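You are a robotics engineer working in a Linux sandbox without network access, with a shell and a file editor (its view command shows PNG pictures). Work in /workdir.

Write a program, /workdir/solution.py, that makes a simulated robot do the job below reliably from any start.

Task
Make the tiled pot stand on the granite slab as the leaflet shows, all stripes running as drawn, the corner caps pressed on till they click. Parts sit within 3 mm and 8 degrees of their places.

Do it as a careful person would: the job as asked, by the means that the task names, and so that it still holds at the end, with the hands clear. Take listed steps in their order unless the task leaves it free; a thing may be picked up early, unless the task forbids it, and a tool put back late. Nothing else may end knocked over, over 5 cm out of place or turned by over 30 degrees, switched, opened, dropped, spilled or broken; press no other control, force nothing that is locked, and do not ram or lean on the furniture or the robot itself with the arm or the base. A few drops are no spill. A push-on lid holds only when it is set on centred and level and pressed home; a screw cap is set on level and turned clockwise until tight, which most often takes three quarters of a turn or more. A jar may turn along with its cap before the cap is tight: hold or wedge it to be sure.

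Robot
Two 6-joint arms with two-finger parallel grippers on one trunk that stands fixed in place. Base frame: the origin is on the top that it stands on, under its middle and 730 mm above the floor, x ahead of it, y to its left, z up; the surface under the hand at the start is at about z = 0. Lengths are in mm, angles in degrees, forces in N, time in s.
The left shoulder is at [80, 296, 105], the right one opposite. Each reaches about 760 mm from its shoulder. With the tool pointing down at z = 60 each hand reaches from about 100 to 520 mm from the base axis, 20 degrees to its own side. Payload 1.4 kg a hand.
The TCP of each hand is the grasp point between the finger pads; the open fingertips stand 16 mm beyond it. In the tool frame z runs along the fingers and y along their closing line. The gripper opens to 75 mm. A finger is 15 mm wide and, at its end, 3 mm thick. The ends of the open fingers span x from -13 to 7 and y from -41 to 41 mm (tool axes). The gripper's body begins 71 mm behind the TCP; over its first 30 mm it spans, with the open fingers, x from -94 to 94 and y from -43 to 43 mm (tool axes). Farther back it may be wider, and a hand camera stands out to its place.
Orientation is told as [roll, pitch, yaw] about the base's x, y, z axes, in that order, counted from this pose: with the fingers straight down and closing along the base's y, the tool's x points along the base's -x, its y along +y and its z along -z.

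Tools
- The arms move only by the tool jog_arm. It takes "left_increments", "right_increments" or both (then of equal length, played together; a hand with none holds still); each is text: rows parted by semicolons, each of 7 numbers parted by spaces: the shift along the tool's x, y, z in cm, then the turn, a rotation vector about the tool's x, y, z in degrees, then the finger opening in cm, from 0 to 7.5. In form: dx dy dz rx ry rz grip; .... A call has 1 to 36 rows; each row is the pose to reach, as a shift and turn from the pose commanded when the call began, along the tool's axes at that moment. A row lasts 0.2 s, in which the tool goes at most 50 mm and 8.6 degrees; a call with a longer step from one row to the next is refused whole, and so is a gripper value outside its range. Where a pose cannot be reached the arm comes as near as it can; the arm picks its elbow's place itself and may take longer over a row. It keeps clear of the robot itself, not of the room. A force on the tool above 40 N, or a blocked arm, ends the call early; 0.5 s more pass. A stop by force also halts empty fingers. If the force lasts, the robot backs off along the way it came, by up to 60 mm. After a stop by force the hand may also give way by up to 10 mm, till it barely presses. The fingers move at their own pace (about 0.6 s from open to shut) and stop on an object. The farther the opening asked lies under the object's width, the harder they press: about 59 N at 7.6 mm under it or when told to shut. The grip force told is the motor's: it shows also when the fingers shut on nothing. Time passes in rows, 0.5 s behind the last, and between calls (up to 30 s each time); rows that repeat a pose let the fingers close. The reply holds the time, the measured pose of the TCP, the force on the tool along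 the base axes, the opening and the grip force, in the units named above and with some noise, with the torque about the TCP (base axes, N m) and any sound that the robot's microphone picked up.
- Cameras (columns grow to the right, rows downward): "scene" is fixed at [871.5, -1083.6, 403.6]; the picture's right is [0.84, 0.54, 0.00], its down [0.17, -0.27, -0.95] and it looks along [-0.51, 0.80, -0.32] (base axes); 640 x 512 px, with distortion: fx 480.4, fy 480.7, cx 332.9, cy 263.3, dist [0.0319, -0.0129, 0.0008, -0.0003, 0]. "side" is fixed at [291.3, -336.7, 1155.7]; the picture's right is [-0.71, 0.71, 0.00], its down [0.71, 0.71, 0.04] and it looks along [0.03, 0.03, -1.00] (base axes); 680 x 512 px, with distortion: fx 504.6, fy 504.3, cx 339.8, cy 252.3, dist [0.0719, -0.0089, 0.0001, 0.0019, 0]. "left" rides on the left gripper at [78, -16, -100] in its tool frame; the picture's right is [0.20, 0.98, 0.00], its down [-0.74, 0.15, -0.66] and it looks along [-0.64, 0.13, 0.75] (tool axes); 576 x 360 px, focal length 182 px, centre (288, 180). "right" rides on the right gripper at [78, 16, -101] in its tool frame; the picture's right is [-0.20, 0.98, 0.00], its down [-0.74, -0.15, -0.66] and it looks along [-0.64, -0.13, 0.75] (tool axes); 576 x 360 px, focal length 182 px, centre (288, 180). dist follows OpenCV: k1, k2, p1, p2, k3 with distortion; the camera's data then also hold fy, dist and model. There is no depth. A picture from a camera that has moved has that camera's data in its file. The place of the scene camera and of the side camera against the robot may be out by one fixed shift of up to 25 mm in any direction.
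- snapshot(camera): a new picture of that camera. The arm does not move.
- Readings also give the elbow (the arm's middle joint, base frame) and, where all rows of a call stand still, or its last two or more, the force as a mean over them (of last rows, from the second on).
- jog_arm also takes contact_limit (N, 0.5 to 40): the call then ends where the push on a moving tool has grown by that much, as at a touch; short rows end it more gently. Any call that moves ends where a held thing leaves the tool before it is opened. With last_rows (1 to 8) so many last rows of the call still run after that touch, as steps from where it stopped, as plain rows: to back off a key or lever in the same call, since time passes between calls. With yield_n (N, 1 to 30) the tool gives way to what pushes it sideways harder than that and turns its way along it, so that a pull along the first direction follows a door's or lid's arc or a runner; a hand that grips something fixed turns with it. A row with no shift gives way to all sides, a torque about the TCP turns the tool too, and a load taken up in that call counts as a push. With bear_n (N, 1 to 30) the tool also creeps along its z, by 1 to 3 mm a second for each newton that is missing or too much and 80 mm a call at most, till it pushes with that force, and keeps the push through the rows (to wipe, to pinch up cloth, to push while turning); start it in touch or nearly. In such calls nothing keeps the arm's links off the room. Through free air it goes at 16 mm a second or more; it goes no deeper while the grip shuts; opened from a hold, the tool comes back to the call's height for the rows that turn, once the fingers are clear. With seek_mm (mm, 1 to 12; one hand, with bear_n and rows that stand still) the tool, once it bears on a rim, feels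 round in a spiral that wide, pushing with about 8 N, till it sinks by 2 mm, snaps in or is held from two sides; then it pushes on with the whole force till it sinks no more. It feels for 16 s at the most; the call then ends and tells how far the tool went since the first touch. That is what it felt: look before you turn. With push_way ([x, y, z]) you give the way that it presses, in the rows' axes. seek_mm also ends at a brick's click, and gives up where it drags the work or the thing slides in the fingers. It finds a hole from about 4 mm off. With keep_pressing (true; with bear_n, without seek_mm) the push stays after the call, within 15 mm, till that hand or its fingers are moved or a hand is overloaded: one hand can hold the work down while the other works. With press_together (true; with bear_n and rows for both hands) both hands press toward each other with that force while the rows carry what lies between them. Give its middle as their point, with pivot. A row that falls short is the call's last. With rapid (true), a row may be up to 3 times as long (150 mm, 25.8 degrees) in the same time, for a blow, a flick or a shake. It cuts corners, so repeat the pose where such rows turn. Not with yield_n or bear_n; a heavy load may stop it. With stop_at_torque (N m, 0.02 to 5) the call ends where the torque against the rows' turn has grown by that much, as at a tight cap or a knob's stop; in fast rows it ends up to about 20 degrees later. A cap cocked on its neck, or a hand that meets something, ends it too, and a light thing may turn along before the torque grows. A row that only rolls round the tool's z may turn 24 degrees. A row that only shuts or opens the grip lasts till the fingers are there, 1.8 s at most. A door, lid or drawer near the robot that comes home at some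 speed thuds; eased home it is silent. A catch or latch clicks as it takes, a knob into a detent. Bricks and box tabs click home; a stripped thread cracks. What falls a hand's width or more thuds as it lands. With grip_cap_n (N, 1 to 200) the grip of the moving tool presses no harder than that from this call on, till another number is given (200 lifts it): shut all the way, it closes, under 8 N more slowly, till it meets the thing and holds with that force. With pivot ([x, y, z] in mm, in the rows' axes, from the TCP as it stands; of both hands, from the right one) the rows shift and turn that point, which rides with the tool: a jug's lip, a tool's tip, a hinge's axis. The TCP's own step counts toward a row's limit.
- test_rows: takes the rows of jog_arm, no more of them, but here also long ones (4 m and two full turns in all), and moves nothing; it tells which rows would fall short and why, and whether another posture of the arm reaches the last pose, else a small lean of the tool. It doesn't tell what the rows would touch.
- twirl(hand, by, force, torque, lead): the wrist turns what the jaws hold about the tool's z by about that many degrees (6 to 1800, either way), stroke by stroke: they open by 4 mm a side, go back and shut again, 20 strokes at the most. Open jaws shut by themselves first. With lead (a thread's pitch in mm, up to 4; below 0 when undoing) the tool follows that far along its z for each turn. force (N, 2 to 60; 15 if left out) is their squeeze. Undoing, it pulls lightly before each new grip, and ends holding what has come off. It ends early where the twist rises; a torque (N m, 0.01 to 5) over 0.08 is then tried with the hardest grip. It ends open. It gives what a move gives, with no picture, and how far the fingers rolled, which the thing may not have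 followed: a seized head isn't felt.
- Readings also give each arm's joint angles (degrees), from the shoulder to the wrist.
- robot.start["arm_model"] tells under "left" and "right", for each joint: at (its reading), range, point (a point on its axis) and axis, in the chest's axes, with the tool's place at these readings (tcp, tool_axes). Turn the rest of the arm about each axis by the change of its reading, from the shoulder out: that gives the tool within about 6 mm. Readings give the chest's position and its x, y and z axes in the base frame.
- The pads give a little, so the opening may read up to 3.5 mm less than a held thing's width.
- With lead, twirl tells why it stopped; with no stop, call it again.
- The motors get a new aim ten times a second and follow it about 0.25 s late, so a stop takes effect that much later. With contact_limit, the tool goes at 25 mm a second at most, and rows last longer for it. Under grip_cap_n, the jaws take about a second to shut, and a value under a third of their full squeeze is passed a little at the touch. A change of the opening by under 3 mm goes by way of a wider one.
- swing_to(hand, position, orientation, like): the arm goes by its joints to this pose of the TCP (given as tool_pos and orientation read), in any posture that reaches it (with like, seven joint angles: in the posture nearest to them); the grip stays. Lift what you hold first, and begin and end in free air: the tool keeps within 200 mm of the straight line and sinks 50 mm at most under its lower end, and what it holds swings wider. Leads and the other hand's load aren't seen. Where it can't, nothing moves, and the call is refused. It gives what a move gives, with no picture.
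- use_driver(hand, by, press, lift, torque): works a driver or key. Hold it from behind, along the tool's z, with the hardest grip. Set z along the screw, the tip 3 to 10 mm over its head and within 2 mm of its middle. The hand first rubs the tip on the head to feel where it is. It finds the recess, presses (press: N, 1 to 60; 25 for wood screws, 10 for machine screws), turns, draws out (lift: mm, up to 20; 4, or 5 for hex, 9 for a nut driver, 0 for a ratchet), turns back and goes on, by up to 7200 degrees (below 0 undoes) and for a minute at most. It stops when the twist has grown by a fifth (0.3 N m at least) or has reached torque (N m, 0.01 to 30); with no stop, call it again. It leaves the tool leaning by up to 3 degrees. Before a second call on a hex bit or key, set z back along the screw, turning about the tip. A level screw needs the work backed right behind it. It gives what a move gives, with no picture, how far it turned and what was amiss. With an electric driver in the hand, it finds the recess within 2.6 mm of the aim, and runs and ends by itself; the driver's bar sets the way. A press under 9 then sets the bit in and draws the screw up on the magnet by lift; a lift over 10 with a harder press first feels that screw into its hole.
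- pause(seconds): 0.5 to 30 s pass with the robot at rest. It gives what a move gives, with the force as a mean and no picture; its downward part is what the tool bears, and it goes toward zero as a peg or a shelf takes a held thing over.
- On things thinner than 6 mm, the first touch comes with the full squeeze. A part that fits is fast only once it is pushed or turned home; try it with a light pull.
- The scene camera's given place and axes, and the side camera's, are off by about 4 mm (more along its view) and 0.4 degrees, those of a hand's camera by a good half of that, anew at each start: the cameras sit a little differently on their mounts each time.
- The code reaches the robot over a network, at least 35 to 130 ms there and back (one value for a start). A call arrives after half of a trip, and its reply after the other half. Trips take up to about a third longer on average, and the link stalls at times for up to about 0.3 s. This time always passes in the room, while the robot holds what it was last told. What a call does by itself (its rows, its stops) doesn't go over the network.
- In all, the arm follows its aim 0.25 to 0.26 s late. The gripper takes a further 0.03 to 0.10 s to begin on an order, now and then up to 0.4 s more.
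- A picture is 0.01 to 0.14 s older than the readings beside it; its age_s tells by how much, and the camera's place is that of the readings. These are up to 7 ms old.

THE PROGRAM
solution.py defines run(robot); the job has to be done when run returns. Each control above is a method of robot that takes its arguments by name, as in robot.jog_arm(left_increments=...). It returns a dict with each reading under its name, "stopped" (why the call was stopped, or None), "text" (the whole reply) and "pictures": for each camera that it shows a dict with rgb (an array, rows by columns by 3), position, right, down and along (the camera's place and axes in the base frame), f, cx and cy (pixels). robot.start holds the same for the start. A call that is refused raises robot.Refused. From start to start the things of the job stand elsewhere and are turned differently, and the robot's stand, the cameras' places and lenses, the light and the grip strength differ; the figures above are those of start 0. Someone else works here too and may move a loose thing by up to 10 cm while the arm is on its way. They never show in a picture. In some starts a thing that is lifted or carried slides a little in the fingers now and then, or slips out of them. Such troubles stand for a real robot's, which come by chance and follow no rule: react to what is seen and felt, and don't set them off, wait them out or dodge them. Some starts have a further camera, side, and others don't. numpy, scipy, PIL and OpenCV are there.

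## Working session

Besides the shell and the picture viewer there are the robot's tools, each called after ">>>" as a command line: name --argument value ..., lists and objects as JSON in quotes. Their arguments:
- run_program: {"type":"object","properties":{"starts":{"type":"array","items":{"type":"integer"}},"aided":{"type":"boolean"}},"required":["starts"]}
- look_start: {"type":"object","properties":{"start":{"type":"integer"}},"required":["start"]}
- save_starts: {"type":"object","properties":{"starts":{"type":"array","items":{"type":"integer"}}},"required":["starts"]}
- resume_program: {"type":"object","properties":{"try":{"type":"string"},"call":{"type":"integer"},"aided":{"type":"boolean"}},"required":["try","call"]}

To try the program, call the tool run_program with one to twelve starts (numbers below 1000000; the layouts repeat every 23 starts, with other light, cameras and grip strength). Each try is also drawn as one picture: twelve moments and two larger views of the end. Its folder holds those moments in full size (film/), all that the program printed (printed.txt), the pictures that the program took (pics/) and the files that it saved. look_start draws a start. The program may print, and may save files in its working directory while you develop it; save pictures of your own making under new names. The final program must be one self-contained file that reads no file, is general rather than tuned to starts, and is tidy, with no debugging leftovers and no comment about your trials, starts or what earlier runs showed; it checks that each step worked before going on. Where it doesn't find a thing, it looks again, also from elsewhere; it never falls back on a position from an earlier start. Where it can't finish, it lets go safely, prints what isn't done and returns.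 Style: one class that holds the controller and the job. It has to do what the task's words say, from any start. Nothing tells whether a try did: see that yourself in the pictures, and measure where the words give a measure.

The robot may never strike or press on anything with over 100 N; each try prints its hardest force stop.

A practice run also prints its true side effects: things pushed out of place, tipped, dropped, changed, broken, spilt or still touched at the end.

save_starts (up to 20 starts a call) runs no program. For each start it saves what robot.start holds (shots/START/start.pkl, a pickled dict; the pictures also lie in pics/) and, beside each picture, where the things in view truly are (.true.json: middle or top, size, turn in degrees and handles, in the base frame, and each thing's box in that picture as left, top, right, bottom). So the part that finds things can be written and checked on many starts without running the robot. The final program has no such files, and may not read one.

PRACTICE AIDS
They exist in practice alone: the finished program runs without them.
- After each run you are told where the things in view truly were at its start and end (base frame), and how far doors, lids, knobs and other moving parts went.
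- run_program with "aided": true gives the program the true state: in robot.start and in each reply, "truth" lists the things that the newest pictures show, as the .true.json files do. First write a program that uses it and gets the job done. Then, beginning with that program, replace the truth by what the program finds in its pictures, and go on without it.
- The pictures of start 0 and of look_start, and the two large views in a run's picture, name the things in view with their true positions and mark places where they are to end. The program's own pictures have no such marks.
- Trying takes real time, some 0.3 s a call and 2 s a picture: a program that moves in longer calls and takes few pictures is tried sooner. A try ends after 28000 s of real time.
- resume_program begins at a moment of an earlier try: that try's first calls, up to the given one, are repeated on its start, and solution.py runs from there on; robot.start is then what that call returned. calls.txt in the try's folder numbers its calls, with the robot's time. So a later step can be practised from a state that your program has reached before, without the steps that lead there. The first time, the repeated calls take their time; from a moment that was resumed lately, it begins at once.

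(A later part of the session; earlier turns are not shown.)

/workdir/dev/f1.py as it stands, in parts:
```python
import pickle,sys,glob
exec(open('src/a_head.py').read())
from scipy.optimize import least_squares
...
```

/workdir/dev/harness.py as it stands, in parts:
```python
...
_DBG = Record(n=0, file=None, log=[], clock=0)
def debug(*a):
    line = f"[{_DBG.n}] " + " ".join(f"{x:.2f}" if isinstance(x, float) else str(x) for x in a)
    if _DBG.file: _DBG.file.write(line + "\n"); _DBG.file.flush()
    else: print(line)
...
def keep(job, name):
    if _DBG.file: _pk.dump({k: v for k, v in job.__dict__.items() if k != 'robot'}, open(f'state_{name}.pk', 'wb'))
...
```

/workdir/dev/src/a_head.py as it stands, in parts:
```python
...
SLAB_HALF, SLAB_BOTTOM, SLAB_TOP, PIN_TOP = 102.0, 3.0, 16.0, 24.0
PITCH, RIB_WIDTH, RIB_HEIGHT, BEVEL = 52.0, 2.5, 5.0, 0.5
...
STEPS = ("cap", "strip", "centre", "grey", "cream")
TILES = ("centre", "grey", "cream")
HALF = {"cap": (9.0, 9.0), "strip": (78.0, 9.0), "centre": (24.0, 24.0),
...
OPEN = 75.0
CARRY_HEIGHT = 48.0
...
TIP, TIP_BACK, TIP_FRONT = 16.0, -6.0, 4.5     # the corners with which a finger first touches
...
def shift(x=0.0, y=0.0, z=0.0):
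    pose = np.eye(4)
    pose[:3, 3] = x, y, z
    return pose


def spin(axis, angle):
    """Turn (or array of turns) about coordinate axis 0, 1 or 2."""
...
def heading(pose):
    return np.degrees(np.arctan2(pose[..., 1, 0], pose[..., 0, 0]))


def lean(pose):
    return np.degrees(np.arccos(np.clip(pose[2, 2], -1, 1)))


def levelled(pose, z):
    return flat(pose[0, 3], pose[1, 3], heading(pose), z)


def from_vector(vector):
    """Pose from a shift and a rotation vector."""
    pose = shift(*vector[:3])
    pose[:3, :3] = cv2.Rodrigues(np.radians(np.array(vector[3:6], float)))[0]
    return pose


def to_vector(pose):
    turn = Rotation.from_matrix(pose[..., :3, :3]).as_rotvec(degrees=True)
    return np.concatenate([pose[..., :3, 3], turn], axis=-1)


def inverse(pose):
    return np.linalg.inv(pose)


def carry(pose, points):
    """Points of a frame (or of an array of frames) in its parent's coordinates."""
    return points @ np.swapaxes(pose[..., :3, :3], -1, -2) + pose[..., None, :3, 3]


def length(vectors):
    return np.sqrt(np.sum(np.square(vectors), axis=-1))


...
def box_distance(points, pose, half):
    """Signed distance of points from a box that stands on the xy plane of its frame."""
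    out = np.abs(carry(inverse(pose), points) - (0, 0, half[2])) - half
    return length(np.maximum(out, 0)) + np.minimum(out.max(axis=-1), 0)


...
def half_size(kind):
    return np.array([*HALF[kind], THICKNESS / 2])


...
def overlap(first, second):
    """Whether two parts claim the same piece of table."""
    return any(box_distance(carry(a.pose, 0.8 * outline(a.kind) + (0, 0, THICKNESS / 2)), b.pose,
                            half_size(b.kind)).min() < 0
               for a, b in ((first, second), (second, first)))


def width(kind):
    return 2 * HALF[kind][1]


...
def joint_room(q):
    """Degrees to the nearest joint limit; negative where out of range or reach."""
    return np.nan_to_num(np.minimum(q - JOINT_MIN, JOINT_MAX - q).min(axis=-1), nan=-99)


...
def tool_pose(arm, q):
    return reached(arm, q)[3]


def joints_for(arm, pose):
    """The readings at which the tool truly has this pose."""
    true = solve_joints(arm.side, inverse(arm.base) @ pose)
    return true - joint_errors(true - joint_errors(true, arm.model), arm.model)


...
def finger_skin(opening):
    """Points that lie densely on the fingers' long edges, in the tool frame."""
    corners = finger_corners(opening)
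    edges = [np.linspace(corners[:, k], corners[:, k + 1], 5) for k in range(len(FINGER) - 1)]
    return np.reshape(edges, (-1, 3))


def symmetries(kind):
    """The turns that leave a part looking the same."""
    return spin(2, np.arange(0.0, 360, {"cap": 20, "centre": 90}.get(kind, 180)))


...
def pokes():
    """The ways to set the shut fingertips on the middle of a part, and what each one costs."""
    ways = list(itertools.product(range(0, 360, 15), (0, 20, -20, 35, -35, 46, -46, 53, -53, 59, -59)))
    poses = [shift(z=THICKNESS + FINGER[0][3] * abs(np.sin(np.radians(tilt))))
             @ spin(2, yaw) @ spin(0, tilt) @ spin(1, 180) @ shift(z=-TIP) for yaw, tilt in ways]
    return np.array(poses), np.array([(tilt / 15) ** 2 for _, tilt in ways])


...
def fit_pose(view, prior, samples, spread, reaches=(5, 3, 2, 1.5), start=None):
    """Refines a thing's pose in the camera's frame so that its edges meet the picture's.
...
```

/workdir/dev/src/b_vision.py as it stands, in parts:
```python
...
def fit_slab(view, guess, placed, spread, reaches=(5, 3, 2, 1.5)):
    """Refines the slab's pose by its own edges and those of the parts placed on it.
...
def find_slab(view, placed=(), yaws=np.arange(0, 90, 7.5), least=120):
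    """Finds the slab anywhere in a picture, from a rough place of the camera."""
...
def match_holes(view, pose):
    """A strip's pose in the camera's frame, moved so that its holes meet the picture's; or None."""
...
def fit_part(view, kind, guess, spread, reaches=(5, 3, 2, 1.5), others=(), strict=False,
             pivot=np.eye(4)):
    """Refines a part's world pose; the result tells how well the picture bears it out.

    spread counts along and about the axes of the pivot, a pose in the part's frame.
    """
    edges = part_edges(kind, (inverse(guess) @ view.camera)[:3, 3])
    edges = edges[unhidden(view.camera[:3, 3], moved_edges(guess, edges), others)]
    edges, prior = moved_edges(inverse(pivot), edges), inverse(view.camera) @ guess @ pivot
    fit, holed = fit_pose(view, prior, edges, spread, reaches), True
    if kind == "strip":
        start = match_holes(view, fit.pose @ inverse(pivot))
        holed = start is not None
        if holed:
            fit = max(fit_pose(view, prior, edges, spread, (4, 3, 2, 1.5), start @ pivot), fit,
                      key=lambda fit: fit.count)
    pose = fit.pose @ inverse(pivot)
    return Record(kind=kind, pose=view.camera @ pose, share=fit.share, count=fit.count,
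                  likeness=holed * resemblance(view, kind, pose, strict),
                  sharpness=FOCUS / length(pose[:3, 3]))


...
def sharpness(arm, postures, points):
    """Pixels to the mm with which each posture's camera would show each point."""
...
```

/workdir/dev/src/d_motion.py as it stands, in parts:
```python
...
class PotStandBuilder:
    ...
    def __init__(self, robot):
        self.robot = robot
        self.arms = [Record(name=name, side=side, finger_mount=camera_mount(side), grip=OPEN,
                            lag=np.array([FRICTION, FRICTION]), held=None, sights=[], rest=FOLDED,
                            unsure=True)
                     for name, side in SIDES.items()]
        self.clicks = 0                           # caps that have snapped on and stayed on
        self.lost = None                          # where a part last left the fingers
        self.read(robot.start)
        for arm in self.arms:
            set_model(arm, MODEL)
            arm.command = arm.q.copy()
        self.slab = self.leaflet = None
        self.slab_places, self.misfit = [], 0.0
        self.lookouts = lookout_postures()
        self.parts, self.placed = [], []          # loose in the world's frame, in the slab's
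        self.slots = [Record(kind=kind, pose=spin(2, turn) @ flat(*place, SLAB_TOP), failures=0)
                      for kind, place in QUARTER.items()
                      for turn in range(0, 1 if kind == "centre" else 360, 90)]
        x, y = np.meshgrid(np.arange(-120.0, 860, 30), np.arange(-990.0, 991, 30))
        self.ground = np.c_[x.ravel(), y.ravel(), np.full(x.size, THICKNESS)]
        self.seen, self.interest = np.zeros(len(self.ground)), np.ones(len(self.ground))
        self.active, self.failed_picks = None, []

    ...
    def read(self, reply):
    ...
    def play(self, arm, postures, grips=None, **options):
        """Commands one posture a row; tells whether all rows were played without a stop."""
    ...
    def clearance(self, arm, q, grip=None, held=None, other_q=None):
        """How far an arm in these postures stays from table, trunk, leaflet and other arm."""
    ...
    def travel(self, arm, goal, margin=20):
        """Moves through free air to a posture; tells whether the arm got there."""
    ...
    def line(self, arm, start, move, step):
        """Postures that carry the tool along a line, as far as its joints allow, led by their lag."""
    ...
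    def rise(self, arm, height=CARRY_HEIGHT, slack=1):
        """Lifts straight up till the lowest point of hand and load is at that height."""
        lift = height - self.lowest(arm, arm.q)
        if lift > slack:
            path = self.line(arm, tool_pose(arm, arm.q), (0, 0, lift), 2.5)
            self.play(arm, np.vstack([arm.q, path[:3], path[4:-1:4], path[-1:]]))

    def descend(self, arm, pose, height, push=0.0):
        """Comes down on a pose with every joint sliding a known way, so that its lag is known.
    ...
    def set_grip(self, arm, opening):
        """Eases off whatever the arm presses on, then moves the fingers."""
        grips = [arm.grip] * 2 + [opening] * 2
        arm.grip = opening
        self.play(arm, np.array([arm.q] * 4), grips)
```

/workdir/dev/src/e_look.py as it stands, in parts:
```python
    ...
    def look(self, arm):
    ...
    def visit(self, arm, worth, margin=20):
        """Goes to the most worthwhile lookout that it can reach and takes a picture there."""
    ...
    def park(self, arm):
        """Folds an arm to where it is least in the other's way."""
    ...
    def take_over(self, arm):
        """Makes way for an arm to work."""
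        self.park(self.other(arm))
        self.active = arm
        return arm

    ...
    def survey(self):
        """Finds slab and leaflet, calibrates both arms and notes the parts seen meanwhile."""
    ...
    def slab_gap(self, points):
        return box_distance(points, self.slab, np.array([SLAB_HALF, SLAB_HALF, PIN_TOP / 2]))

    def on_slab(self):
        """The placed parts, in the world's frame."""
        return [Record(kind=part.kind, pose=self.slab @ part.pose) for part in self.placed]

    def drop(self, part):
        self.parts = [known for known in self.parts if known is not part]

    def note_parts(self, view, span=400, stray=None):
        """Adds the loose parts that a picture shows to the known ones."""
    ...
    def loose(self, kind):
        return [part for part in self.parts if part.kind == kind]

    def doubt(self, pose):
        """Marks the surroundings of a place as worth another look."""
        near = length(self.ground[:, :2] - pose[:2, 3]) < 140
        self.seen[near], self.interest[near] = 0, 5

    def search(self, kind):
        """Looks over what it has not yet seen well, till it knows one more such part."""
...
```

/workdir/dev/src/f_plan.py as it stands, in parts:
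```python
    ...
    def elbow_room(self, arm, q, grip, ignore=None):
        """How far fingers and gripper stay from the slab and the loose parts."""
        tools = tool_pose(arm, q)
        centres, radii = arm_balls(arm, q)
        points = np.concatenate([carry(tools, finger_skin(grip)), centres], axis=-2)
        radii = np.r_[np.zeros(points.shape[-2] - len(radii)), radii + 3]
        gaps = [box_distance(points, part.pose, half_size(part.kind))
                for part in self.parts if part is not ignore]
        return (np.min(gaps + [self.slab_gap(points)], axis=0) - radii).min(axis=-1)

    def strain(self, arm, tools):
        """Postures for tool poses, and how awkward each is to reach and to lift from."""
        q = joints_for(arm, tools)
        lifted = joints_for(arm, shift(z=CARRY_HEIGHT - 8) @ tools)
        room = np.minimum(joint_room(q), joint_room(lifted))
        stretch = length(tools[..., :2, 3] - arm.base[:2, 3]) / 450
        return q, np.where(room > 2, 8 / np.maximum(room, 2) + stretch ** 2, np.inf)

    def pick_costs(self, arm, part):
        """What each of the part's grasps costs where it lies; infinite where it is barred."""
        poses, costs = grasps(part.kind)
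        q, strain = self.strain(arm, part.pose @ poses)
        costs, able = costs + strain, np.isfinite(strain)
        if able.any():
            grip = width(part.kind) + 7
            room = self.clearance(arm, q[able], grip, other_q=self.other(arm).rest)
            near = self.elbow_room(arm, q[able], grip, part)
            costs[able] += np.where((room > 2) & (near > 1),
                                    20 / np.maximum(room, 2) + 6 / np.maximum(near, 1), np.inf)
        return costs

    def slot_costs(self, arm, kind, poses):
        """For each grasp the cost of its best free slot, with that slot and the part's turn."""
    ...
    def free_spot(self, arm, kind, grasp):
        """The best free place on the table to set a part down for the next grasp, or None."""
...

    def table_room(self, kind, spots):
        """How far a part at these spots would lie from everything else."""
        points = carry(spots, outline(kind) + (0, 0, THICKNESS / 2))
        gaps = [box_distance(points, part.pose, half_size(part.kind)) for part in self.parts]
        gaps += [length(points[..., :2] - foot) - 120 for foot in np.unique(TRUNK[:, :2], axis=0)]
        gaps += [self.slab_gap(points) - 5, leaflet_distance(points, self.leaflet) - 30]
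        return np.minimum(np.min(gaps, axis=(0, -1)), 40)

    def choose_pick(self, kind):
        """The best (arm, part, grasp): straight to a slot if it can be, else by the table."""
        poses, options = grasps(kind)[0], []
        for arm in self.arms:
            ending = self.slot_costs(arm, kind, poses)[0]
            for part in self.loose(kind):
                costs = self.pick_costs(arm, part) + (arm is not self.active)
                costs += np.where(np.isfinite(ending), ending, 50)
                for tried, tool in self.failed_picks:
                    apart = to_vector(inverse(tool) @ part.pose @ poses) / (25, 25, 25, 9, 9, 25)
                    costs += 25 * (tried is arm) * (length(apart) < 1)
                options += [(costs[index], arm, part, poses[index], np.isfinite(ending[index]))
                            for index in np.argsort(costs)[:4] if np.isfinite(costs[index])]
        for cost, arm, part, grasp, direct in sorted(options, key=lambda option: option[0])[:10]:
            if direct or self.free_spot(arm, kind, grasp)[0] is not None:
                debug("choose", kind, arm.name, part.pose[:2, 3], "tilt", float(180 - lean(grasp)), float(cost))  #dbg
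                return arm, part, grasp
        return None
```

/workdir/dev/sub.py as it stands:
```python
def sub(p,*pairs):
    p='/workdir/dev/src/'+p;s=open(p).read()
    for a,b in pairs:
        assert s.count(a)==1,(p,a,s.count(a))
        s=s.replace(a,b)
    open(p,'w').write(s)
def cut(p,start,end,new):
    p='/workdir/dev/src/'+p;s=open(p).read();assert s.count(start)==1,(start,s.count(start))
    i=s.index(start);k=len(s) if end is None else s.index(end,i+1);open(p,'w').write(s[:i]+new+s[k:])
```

```bash
cd /workdir/dev; python3 - <<'E'
from sub import *
sub('b_vision.py',('''    fit, holed = fit_pose(view, prior, edges, spread, reaches), True
    if kind == "strip":
        start = match_holes(view, fit.pose @ inverse(pivot))
        holed = start is not None
        if holed:
            fit = max(fit_pose(view, prior, edges, spread, (4, 3, 2, 1.5), start @ pivot), fit,
                      key=lambda fit: fit.count)
''','''    start, holed = prior, True
    if kind == "strip":
        start = fit_pose(view, prior, edges, np.multiply(spread, (0.01, 1, 0.01, 0.01, 0.01, 1)),
                         reaches).pose
        matched = match_holes(view, start @ inverse(pivot))
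        holed = matched is not None
        start, reaches = matched @ pivot if holed else start, (4, 3, 2, 1.5)
    fit = fit_pose(view, prior, edges, spread, reaches, start)
'''))
E
cat > src/f_plan2.py <<'E'

    def poke_costs(self, arm, part, move=(0, 0, 0)):
        """What each way of setting the shut fingertips on a part and sliding them costs."""
        poses, costs = pokes()
        for tools in (part.pose @ poses, shift(*move) @ part.pose @ poses):
            q, strain = self.strain(arm, tools, lift=18)
            costs = costs + strain / 2
            able = np.isfinite(costs)
            if able.any():
                room = self.clearance(arm, q[able], 0, other_q=self.other(arm).rest)
                room = np.minimum(room, self.elbow_room(arm, q[able], 0, part) + 8)
                costs[able] += np.where(room > 1, 10 / np.maximum(room, 1), np.inf)
        return costs + self.grudge(arm, part.pose @ poses)

    def choose_drag(self, kind):
        """The best (arm, part, poke, move) to pull a part that lies too far off into reach."""
        options = []
        for arm, part in itertools.product(self.arms, self.loose(kind)):
            inward = (arm.base - part.pose)[:2, 3]
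            if not 480 < length(inward) < 800:
                continue
            moves = []
            for turn, way in itertools.product(range(-45, 46, 15), (50, 90, 130, 170)):
                move = np.r_[way * spin(2, turn)[:2, :2] @ inward / length(inward), 0]
                spots = np.array([shift(*k * move) @ part.pose for k in np.linspace(0.2, 1, 9)])
                room = self.table_room(kind, spots, part)
                moves.append((max(length(inward - move[:2]) - 540, 0) / 10 + way / 60
                              + 40 / max(room[-1], 1) + max(4 - room.min(), 0), move))
            for cost, move in sorted(moves, key=lambda pair: pair[0])[:4]:
                costs = self.poke_costs(arm, part, move) + cost
                options.append((costs.min(), arm, part, pokes()[0][costs.argmin()], move))
        best = min(options, key=lambda option: option[0], default=(np.inf,))
        return best[1:] if np.isfinite(best[0]) else None
E
python3 - <<'E'
from sub import *
sub('f_plan.py',('''        return (np.min(gaps + [self.slab_gap(points)], axis=0) - radii).min(axis=-1)
''','''        if ignore is None or ignore.pose[2, 3] < 5:
            gaps.append(self.slab_gap(points))
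        else:                                          # the part lies on the slab
            gaps += [box_distance(points, part.pose, half_size(part.kind)) + 2
                     for part in self.on_slab() if not overlap(part, ignore) or part.kind != ignore.kind]
        return (np.min(gaps + [points[..., 2] + 20], axis=0) - radii).min(axis=-1)
'''),
('def strain(self, arm, tools):','def strain(self, arm, tools, lift=34):'),
('shift(z=CARRY_HEIGHT - 8) @ tools','shift(z=lift) @ tools'),
('''    def pick_costs(''','''    def grudge(self, arm, tools):
        """A cost on tool poses near those at which the arm has failed."""
        return sum(25 * (length(to_vector(inverse(tool) @ tools) / (25, 25, 25, 9, 9, 25)) < 1)
                   for tried, tool in self.failed_picks if tried is arm)

    def pick_costs('''),
('''                costs += np.where(np.isfinite(ending), ending, 50)
                for tried, tool in self.failed_picks:
                    apart = to_vector(inverse(tool) @ part.pose @ poses) / (25, 25, 25, 9, 9, 25)
                    costs += 25 * (tried is arm) * (length(apart) < 1)
''','''                costs += np.where(np.isfinite(ending), ending, 50) + self.grudge(arm, part.pose @ poses)
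                costs -= 100 * (part.pose[2, 3] > 5)   # one that lies on the slab is in the way
'''),
('def table_room(self, kind, spots):','def table_room(self, kind, spots, ignore=None):'),
('''        gaps = [box_distance(points, part.pose, half_size(part.kind)) for part in self.parts]
        gaps += [length''','''        gaps = [box_distance(points, part.pose, half_size(part.kind))
                for part in self.parts if part is not ignore]
        gaps += [length'''))
open('src/f_plan.py','a').write(open('src/f_plan2.py').read())
import os;os.remove('src/f_plan2.py')
E
cat > src/g_work.py <<'E'

    # ------------------------------------------------------------------------ measuring
    def sight_part(self, view, part, slack):
        """Measures a known part anew in a close view; forgets it if it is not there."""
        yaw = 0.01 if part.kind == "cap" else slack
        if part.pose[2, 3] < 5:
            found = fit_part(view, part.kind, levelled(part.pose, 0), (slack, slack, 2, 0.4, 0.4, yaw),
                             (slack + 2, 4, 2.5, 1.5))
        else:
            found = fit_part(view, part.kind, part.pose, (slack, slack, 3, 3, 3, yaw),
                             (slack + 2, 4, 2.5, 1.5))
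        debug("part", part.kind, to_vector(inverse(part.pose) @ found.pose), "z", float(found.pose[2, 3]), float(found.share), float(found.likeness))  #dbg
        if found.share > 0.45 and found.likeness > (0.5 if found.share > 0.8 else 0.7):
            part.pose, part.sharpness = found.pose, found.sharpness
            return True
        self.drop(part)
        self.doubt(part.pose)
        self.note_parts(view, 300, part.kind if part.pose[2, 3] > 5 else None)
        return False

    def sight_held(self, view):
        """How the part lies in the tool's frame; it may have slid or swung between the pads."""
        held = view.arm.held
        firm, free = (fit_part(view, held.kind, view.tool @ held.pose, spread, reaches,
                               pivot=inverse(held.pose) @ shift(z=TIP - 3))
                      for spread, reaches in (((2.5, 1, 1, 0.4, 1, 0.8), (5, 3, 2, 1.5)),
                                              ((6, 1, 3, 0.6, 7, 0.8), (10, 7, 4, 2.5, 1.5))))
        debug("held", to_vector(inverse(view.tool) @ firm.pose @ inverse(held.pose)), float(firm.share), to_vector(inverse(view.tool) @ free.pose @ inverse(held.pose)), float(free.share), float(firm.likeness))  #dbg
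        if free.share > firm.share + 0.12:
            held.pose = inverse(view.tool) @ free.pose
            return held.pose
        return inverse(view.tool) @ firm.pose

    def sight_slab(self, view, guess, slack):
        """The slab's pose as this view has it, wherever it may have been moved; or None."""
        fit = fit_slab(view, guess, self.placed, (slack, slack, 1 + slack / 3, 0.4, 0.4, slack / 3),
                       (slack + 1, 3, 2, 1.5))
        debug("slab", to_vector(inverse(guess) @ view.camera @ fit.pose), fit.count, float(fit.share), getattr(fit, "groups", 0))  #dbg
        if not fit.sound:
            other = find_slab(view, self.placed, heading(guess) + np.arange(-36, 37, 6), 60)
            debug("slab sought", other and (to_vector(inverse(guess) @ view.camera @ other.pose), other.count, other.share, other.groups))  #dbg
            if other is not None and other.count >= fit.count:
                fit = other
            elif fit.share < 0.7 or fit.count < 50:
                return None
        self.slab = levelled(view.camera @ fit.pose, 0)
        return view.camera @ fit.pose

    def overlook_slab(self, arm, tries=5):
        """Yields views from above the slab, each from elsewhere, with the slab's pose in them."""
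        points = carry(self.slab, np.array([(x, y, SLAB_TOP) for x in (-100, 0, 100)
                                            for y in (-100, 0, 100)]))
        sharp = sharpness(arm, self.lookouts, points)
        worth = (sharp > 0).mean(axis=1) ** 2 * np.minimum(sharp, 0.8).mean(axis=1)
        for _ in range(tries):
            view = self.visit(arm, worth)
            if view is None:
                return
            worth *= np.minimum(length((self.lookouts - view.q) / (40, 35, 40, 25, 20, 70)) / 1.5, 1)
            slab = self.sight_slab(view, self.slab, 6)
            if slab is not None:
                yield view, slab

    # ------------------------------------------------------------------------ fetching
    def approach(self, arm, part, hold, lift):
        """Brings the tool above its hold on a part and looks; tells whether the part is there."""
        hover = [joints_for(arm, shift(z=z) @ part.pose @ hold) for z in (lift + 10, lift)]
        if not self.travel(arm, next((q for q in hover if joint_room(q) > 1), hover[-1])):
            self.failed_picks.append((arm, part.pose @ hold))
            return False
        return self.sight_part(self.look(arm), part, 6)

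    def pick(self, arm, part, grasp):
        """Takes a loose part up, once the fingers are seen to stand right beside it."""
        self.take_over(arm)
        size, q = width(part.kind), joints_for(arm, part.pose @ grasp)
        self.rise(arm, CARRY_HEIGHT - 6, 8)
        arm.grip = next((size + extra for extra in (20, 13)
                         if self.elbow_room(arm, q, size + extra, part) > 5), size + 7)
        if not self.approach(arm, part, grasp, 34):
            return
        for leeway in (1, 1.3, 2, 0):
            if not leeway or not self.descend(arm, part.pose @ grasp, 16):
                self.failed_picks.append((arm, part.pose @ grasp))
                return
            view = self.look(arm)
            if not self.sight_part(view, part, 2):
                return
            miss = inverse(part.pose) @ view.tool @ shift(z=TIP) - grasp @ shift(z=TIP)
            debug("pick miss", miss[:3, 3], arm.force)  #dbg
            if length(miss[:2, 3]) < 3 * leeway and abs(miss[2, 3]) < 1.1 * leeway:
                break
        self.set_grip(arm, size - 8)
        debug("closed", arm.opening)  #dbg
        if not -3.5 < arm.opening - size < 1.5:
            self.failed_picks.append((arm, part.pose @ grasp))
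            self.set_grip(arm, size + 10)
            return
        self.drop(part)
        off = to_vector(inverse(tool_pose(arm, arm.q)) @ part.pose @ grasp)
        arm.held = Record(kind=part.kind,             # the pads centre and square the part
                          pose=from_vector(off * (1, 0, 1, 0, 1, 0)) @ inverse(grasp))
        self.rise(arm)

    def press(self, arm, part, poke, push, move=(0, 0, 0)):
        """Sets the shut fingertips on a part, bears down and slides them by move."""
        self.take_over(arm)
        self.rise(arm, CARRY_HEIGHT - 6, 8)
        arm.grip = 0.0
        before = part.pose
        if not self.approach(arm, part, poke, 18) or length((part.pose - before)[:2, 3]) > 15:
            return False
        tool = levelled(part.pose, part.pose[2, 3]) @ poke
        if self.descend(arm, tool, 14, push) and np.any(move):
            self.play(arm, self.line(arm, shift(z=-push) @ tool, move, 3 + length(move) / 25))
        debug("pressed", arm.force, (inverse(tool) @ tool_pose(arm, arm.q))[:3, 3], (tool_pose(arm, arm.q) - tool)[:3, 3], move)  #dbg
        part.pose = shift(*(tool_pose(arm, arm.q) - tool)[:2, 3] * (length(move) > 30)) @ part.pose
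        self.rise(arm)
        return True

    def prod(self, part, push, move=(0, 0, 0)):
        """Presses a part on the slab with whichever arm is best placed."""
        costs = [self.poke_costs(arm, part, move) + 3 * (arm is not self.active) for arm in self.arms]
        which, index = np.unravel_index(np.argmin(costs), np.shape(costs))
        return np.isfinite(np.min(costs)) and self.press(self.arms[which], part, pokes()[0][index],
                                                         push, move)

    def fetch(self, kind):
        """One step toward having a part of this kind in a hand."""
        choice = self.choose_pick(kind)
        if choice is not None:
            return self.pick(*choice)
        choice = self.choose_drag(kind)
        if choice is None:
            return self.search(kind)
        arm, part, poke, move = choice
        debug("drag", kind, arm.name, part.pose[:2, 3], move, float(180 - lean(poke)))  #dbg
        if self.press(arm, part, poke, 14, move):
            self.sight_part(self.look(arm), part, 6)

    # ------------------------------------------------------------------------ placing
    def release(self, arm, pose):
        """Lets go of a part that stands at this pose, with no wider opening than there is room."""
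        kind, arm.held = arm.held.kind, None
        tips = carry(tool_pose(arm, arm.q), finger_skin(width(kind) + 8))
        tight = any(box_distance(tips, part.pose, half_size(part.kind)).min() < 1
                    for part in self.on_slab())
        self.set_grip(arm, width(kind) + (1.5 if tight else 8))
        debug("opened", arm.opening)  #dbg
        self.rise(arm)
        self.parts.append(Record(kind=kind, pose=pose, sharpness=0.6))

    def insert(self, arm, slot, place):
        """Lowers the held part into its place and lets go only once it has gone in."""
        barrier = RIB_HEIGHT if slot.kind in TILES else PIN_TOP - SLAB_TOP
        slab, slot.failures = self.slab, slot.failures + 1
        hover = shift(z=CARRY_HEIGHT - SLAB_TOP) @ slab @ place @ inverse(arm.held.pose)
        if not self.travel(arm, joints_for(arm, hover)):
            return
        for attempt in range(8):
            if arm.held is None:
                return
            view = self.look(arm)
            pose = self.sight_held(view)
            slab = self.sight_slab(view, slab, 2 if attempt else 6)
            if slab is None:
                next(self.overlook_slab(arm), None)
                return
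            miss = to_vector(inverse(slab @ place) @ view.tool @ pose)
            debug("MISS", slot.kind, attempt, miss, arm.force)  #dbg
            if length(miss[:2]) > 20:
                return
            if attempt > 1 and miss[2] < barrier - 2.5 and length(miss[:2]) < 2.5:
                return self.release(arm, self.slab @ place)
            tool = slab @ place @ inverse(pose)
            if attempt == 0:
                self.descend(arm, shift(z=barrier + 4) @ tool, 9)
            elif attempt in (3, 6) and miss[2] < barrier + 2:
                down = -inverse(tool)[:3, 2]
                self.play(arm, np.array([arm.q] * 3), bear_n=6, seek_mm=3, push_way=down.tolist())
            else:
                self.descend(arm, tool, barrier + 10, push=4)

    def set_down(self, arm):
        """Puts the held part where it can be taken up with a better grasp."""
        kind = arm.held.kind
        spot, _ = self.free_spot(arm, kind, inverse(arm.held.pose))
        if spot is None:
            raise LookupError(f"there is no room to set a {NAMES[kind]} down")
        debug("spot", spot[:2, 3])  #dbg
        tool = spot @ inverse(arm.held.pose)
        hover = joints_for(arm, shift(z=34) @ tool)
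        if not self.travel(arm, hover) or arm.held is None:
            self.seen[length(self.ground - spot[:3, 3]) < 45] = 0
            return
        view = self.look(arm)
        self.note_parts(view, 250)
        if self.table_room(kind, spot[None])[0] > 5:
            self.descend(arm, spot @ inverse(self.sight_held(view)), 16, push=5)
            if arm.held is not None:
                self.release(arm, levelled(tool_pose(arm, arm.q) @ arm.held.pose, 0))

    def deliver(self, arm):
        """Takes the held part to the slab, or to the table if this grasp is no good there."""
        costs, places = self.slot_costs(arm, arm.held.kind, inverse(arm.held.pose)[None])
        if np.isfinite(costs[0]) and arm.held.tries < 3:
            arm.held.tries += 1
            self.insert(arm, *places[0])
        else:
            self.set_down(arm)

    # ------------------------------------------------------------------------ checking
    def judge(self, view, slab, kind, place):
        """The part that a view shows near a place, and whether it is seated there."""
        others = [part for part in self.on_slab()
                  if length((part.pose - slab @ place)[:2, 3]) > 10]
        found = fit_part(view, kind, slab @ place, (2, 2, 2.5, 3, 3, 0.01 if kind == "cap" else 2),
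                         (6, 4, 2.5, 1.5), others)
        found.off = to_vector(inverse(slab @ place) @ found.pose)
        found.seen = found.share > 0.5 and found.likeness > 0.6
        found.seated = (found.seen and length(found.off[:2]) < 2.2
                        and found.off[2] < (3.5 if kind == "cap" else 2.2)
                        and length(found.off[3:]) < (8 if kind == "cap" else 2.8))
        debug("JUDGE", kind, found.off, float(found.share), float(found.likeness), found.seated)  #dbg
        return found

    def at_slot(self, kind):
        """A (loose part, free slot, place) where such a part lies nearly right, or None."""
        for part, slot in itertools.product(self.loose(kind), self.slots):
            for place in slot.pose @ symmetries(kind) if slot.kind == kind else ():
                off = to_vector(inverse(self.slab @ place) @ part.pose)
                if length(off[:2]) < 7 and abs(off[5]) < 11 and getattr(part, "nudges", 0) < 4:
                    return part, slot, place
        return None

    def seat(self, part, slot, place):
        """Checks a part that lies at its place, and rubs a tile home that rides on a rib."""
        arm = self.active
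        if length((tool_pose(arm, arm.q) - part.pose)[:2, 3]) < 60:
            view = self.look(arm)
            slab = self.sight_slab(view, self.slab, 3)
        else:
            slab = None
        if slab is None:
            view, slab = next(self.overlook_slab(self.take_over(self.nearest_arm())), (None, None))
        part.nudges = getattr(part, "nudges", 0) + 1
        if slab is None:
            return
        found = self.judge(view, slab, part.kind, place)
        if found.seated:
            self.drop(part)
            self.slots = [other for other in self.slots if other is not slot]
            self.placed.append(Record(kind=part.kind, slot=slot, place=place,
                                      pose=levelled(inverse(slab) @ found.pose, SLAB_TOP)))
        elif not found.seen:
            self.drop(part)
            self.lost = part.pose
        elif part.kind in TILES:
            part.pose = found.pose
            way = found.pose[:2, 2] * 20 + (slab @ place - found.pose)[:2, 3]
            self.prod(part, 6, np.r_[(9 + 2 * part.nudges) * way / length(way), 0])
        else:
            part.pose, part.nudges = found.pose, 4

    def nearest_arm(self):
        return min(self.arms, key=lambda arm: length((arm.base - self.slab)[:2, 3]))

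    def click_caps(self):
        """Presses the placed caps, the latest first, till as many clicks are heard as there are caps."""
        caps = [part for part in self.on_slab() if part.kind == "cap"]
        for push, cap in itertools.product((16, 30), caps[::-1]):
            if self.clicks < len(caps):
                cap.sharpness = 1.0
                self.prod(cap, push)

    def recover(self, kind):
        """Looks for a part that has left the fingers."""
        place, self.lost = self.lost, None
        known = len(self.loose(kind))
        self.doubt(place)
        self.rise(self.active, 70)
        self.set_grip(self.active, OPEN)
        self.note_parts(self.look(self.active), 300, kind)
        if len(self.loose(kind)) <= known:
            self.search(kind)

    def inspect(self):
        """Looks the work over from several sides and reopens the places that are not right."""
        suspects = list(self.placed)
        for view, slab in self.overlook_slab(self.take_over(self.nearest_arm()), 4):
            suspects = [part for part in suspects
                        if not self.judge(view, slab, part.kind, part.place).seated]
            if not suspects:
                return
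        for part in suspects:
            debug("SUSPECT", part.kind, part.place[:2, 3])  #dbg
            self.placed = [other for other in self.placed if other is not part]
            self.slots.append(part.slot)
            self.parts.append(Record(kind=part.kind, pose=self.slab @ part.place, sharpness=0.6))

    # ------------------------------------------------------------------------ the whole job
    def step(self, kind):
        """Does the next thing toward filling a place of this kind."""
        keep(self, _DBG.n)  #dbg
        nearly = self.at_slot(kind)
        if self.active.held is not None:
            self.deliver(self.active)
        elif self.lost is not None:
            self.recover(kind)
        elif nearly is not None:
            caps = sum(part.kind == "cap" for part in self.placed)
            self.seat(*nearly)
            if sum(part.kind == "cap" for part in self.placed) > caps:
                self.click_caps()
        else:
            self.fetch(kind)

    def assemble(self):
        """Fills the places in the leaflet's order; stops at a step that cannot be finished."""
        for kind in STEPS:
            patience = 0
            while any(slot.kind == kind for slot in self.slots):
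                left = len(self.slots)
                self.step(kind)
                patience = 0 if len(self.slots) < left else patience + 1
                if patience > 24:
                    raise LookupError(f"a {NAMES[kind]} could not be found or put in its place")
            self.click_caps()

    def work(self):
        try:
            if self.slab is None:
                self.survey()
            for _ in range(3):
                self.assemble()
                self.inspect()
                if not self.slots:
                    break
        except LookupError as error:
            print("Stopped:", error)
            debug(_tb.format_exc())  #dbg
        self.withdraw()

    def withdraw(self):
        """Puts down what is held, takes the hands away and tells what is not done."""
        for arm in self.arms:
            for _ in range(3):
                if arm.held is not None:
                    with suppress(LookupError):
                        self.set_down(arm)
            if self.slab is not None:
                self.park(arm)
        for kind in STEPS:
            missing = sum(slot.kind == kind for slot in self.slots)
            if missing:
                print(f"Not done: {missing} x {NAMES[kind]} not in place")
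        if self.clicks < sum(part.kind == "cap" for part in self.placed):
            print("Not done: a corner cap was not heard to click")
E
python3 - <<'E'
from sub import *
sub('a_head.py',('TILES = (','NAMES = {"cap": "corner cap", "strip": "edge strip", "centre": "centre tile",\n         "grey": "grey tile", "cream": "cream tile"}\nTILES = ('))
sub('g_work.py',('Record(kind=part.kind,             # the pads','Record(kind=part.kind, tries=0,    # the pads'))
sub('d_motion.py',('self.active, self.failed_picks = None, []','self.active, self.failed_picks = self.arms[0], []'))
E
python3 t22.py | awk 'NR%3==0 || /pick/' | tail -12; ./build.sh; for s in 0 11 13; do tail -n 2 ../runs/007_start$s/calls.txt | cut -c1-100; done; ls ../runs/007_start0; cat x_survey.py
```

```text
333 [ -0.38  -0.09 -17.16   0.4    1.29   0.06] 0.96 0.15 on slab [  1.47 -88.45   6.12] 6.3 0.93 0.5
339 [ -0.59  -0.08 -16.89   0.38   1.64  -0.14] 0.93 0.17 on slab [ -0.37 -88.42   7.28] 6.6 0.91 -0.6
345 [ -0.63  -0.07 -17.06   0.38   0.98  -0.25] 1.0 0.14 on slab [ -0.53 -88.52   6.77] 6.5 0.9 0.1
355 pick z 1.54 [ -3.81   0.17 -58.29   0.72  11.55   0.13] 0.1 0.93
357 pick z 1.62 [ -3.13  -1.36 -23.24   1.06  12.67  -0.72] 0.12 0.9
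359 pick z 1.74 [ -4.7    0.64 -21.24   1.3   12.57  -0.3 ] 0.12 0.93
361 pick z 1.53 [ -3.39  -1.71 -20.02   1.01  12.26  -0.24] 0.11 0.96
364 [ -3.13  -0.17 -19.65   0.22  12.48  -0.06] 1.0 0.1 on slab [ 139.06 -329.88   14.76] 1.1 0.69 -0.7
370 [ -3.22  -0.13 -19.67   0.26  12.39  -0.11] 0.88 0.09 on slab [-0.72 90.08  2.92] 6.4 0.8 8.3
376 [ -3.11  -0.14 -19.54   0.27  12.1   -0.14] 0.88 0.08 on slab [ 0.12 89.99  3.2 ] 7.1 0.8 10.1
382 [ -3.18  -0.14 -19.69   0.28  12.38  -0.19] 0.91 0.07 on slab [ 0.16 90.04  2.84] 7.1 0.8 10.4
388 [ -3.15  -0.17 -19.61   0.25  12.28  -0.26] 0.88 0.08 on slab [ 0.39 89.97  2.89] 6.9 0.8 8.9
1824 ../solution.py
61 145.0 s jog_arm
62 145.1 s snapshot
67 160.1 s jog_arm
68 160.2 s snapshot
57 132.5 s jog_arm
58 132.6 s snapshot
calls.txt
debug.txt
film
film.png
log.pk
pics
printed.txt
solution.py
state_end.pk
state_recal.pk
def main(job):
    views = job.survey()
    for a in job.arms: debug(a.name, a.model)
    debug('slab', job.slab[:2,3], heading(job.slab))
    job.views = views
    for v in views: v.image = v.image.astype(np.uint8); v.clear = None
```

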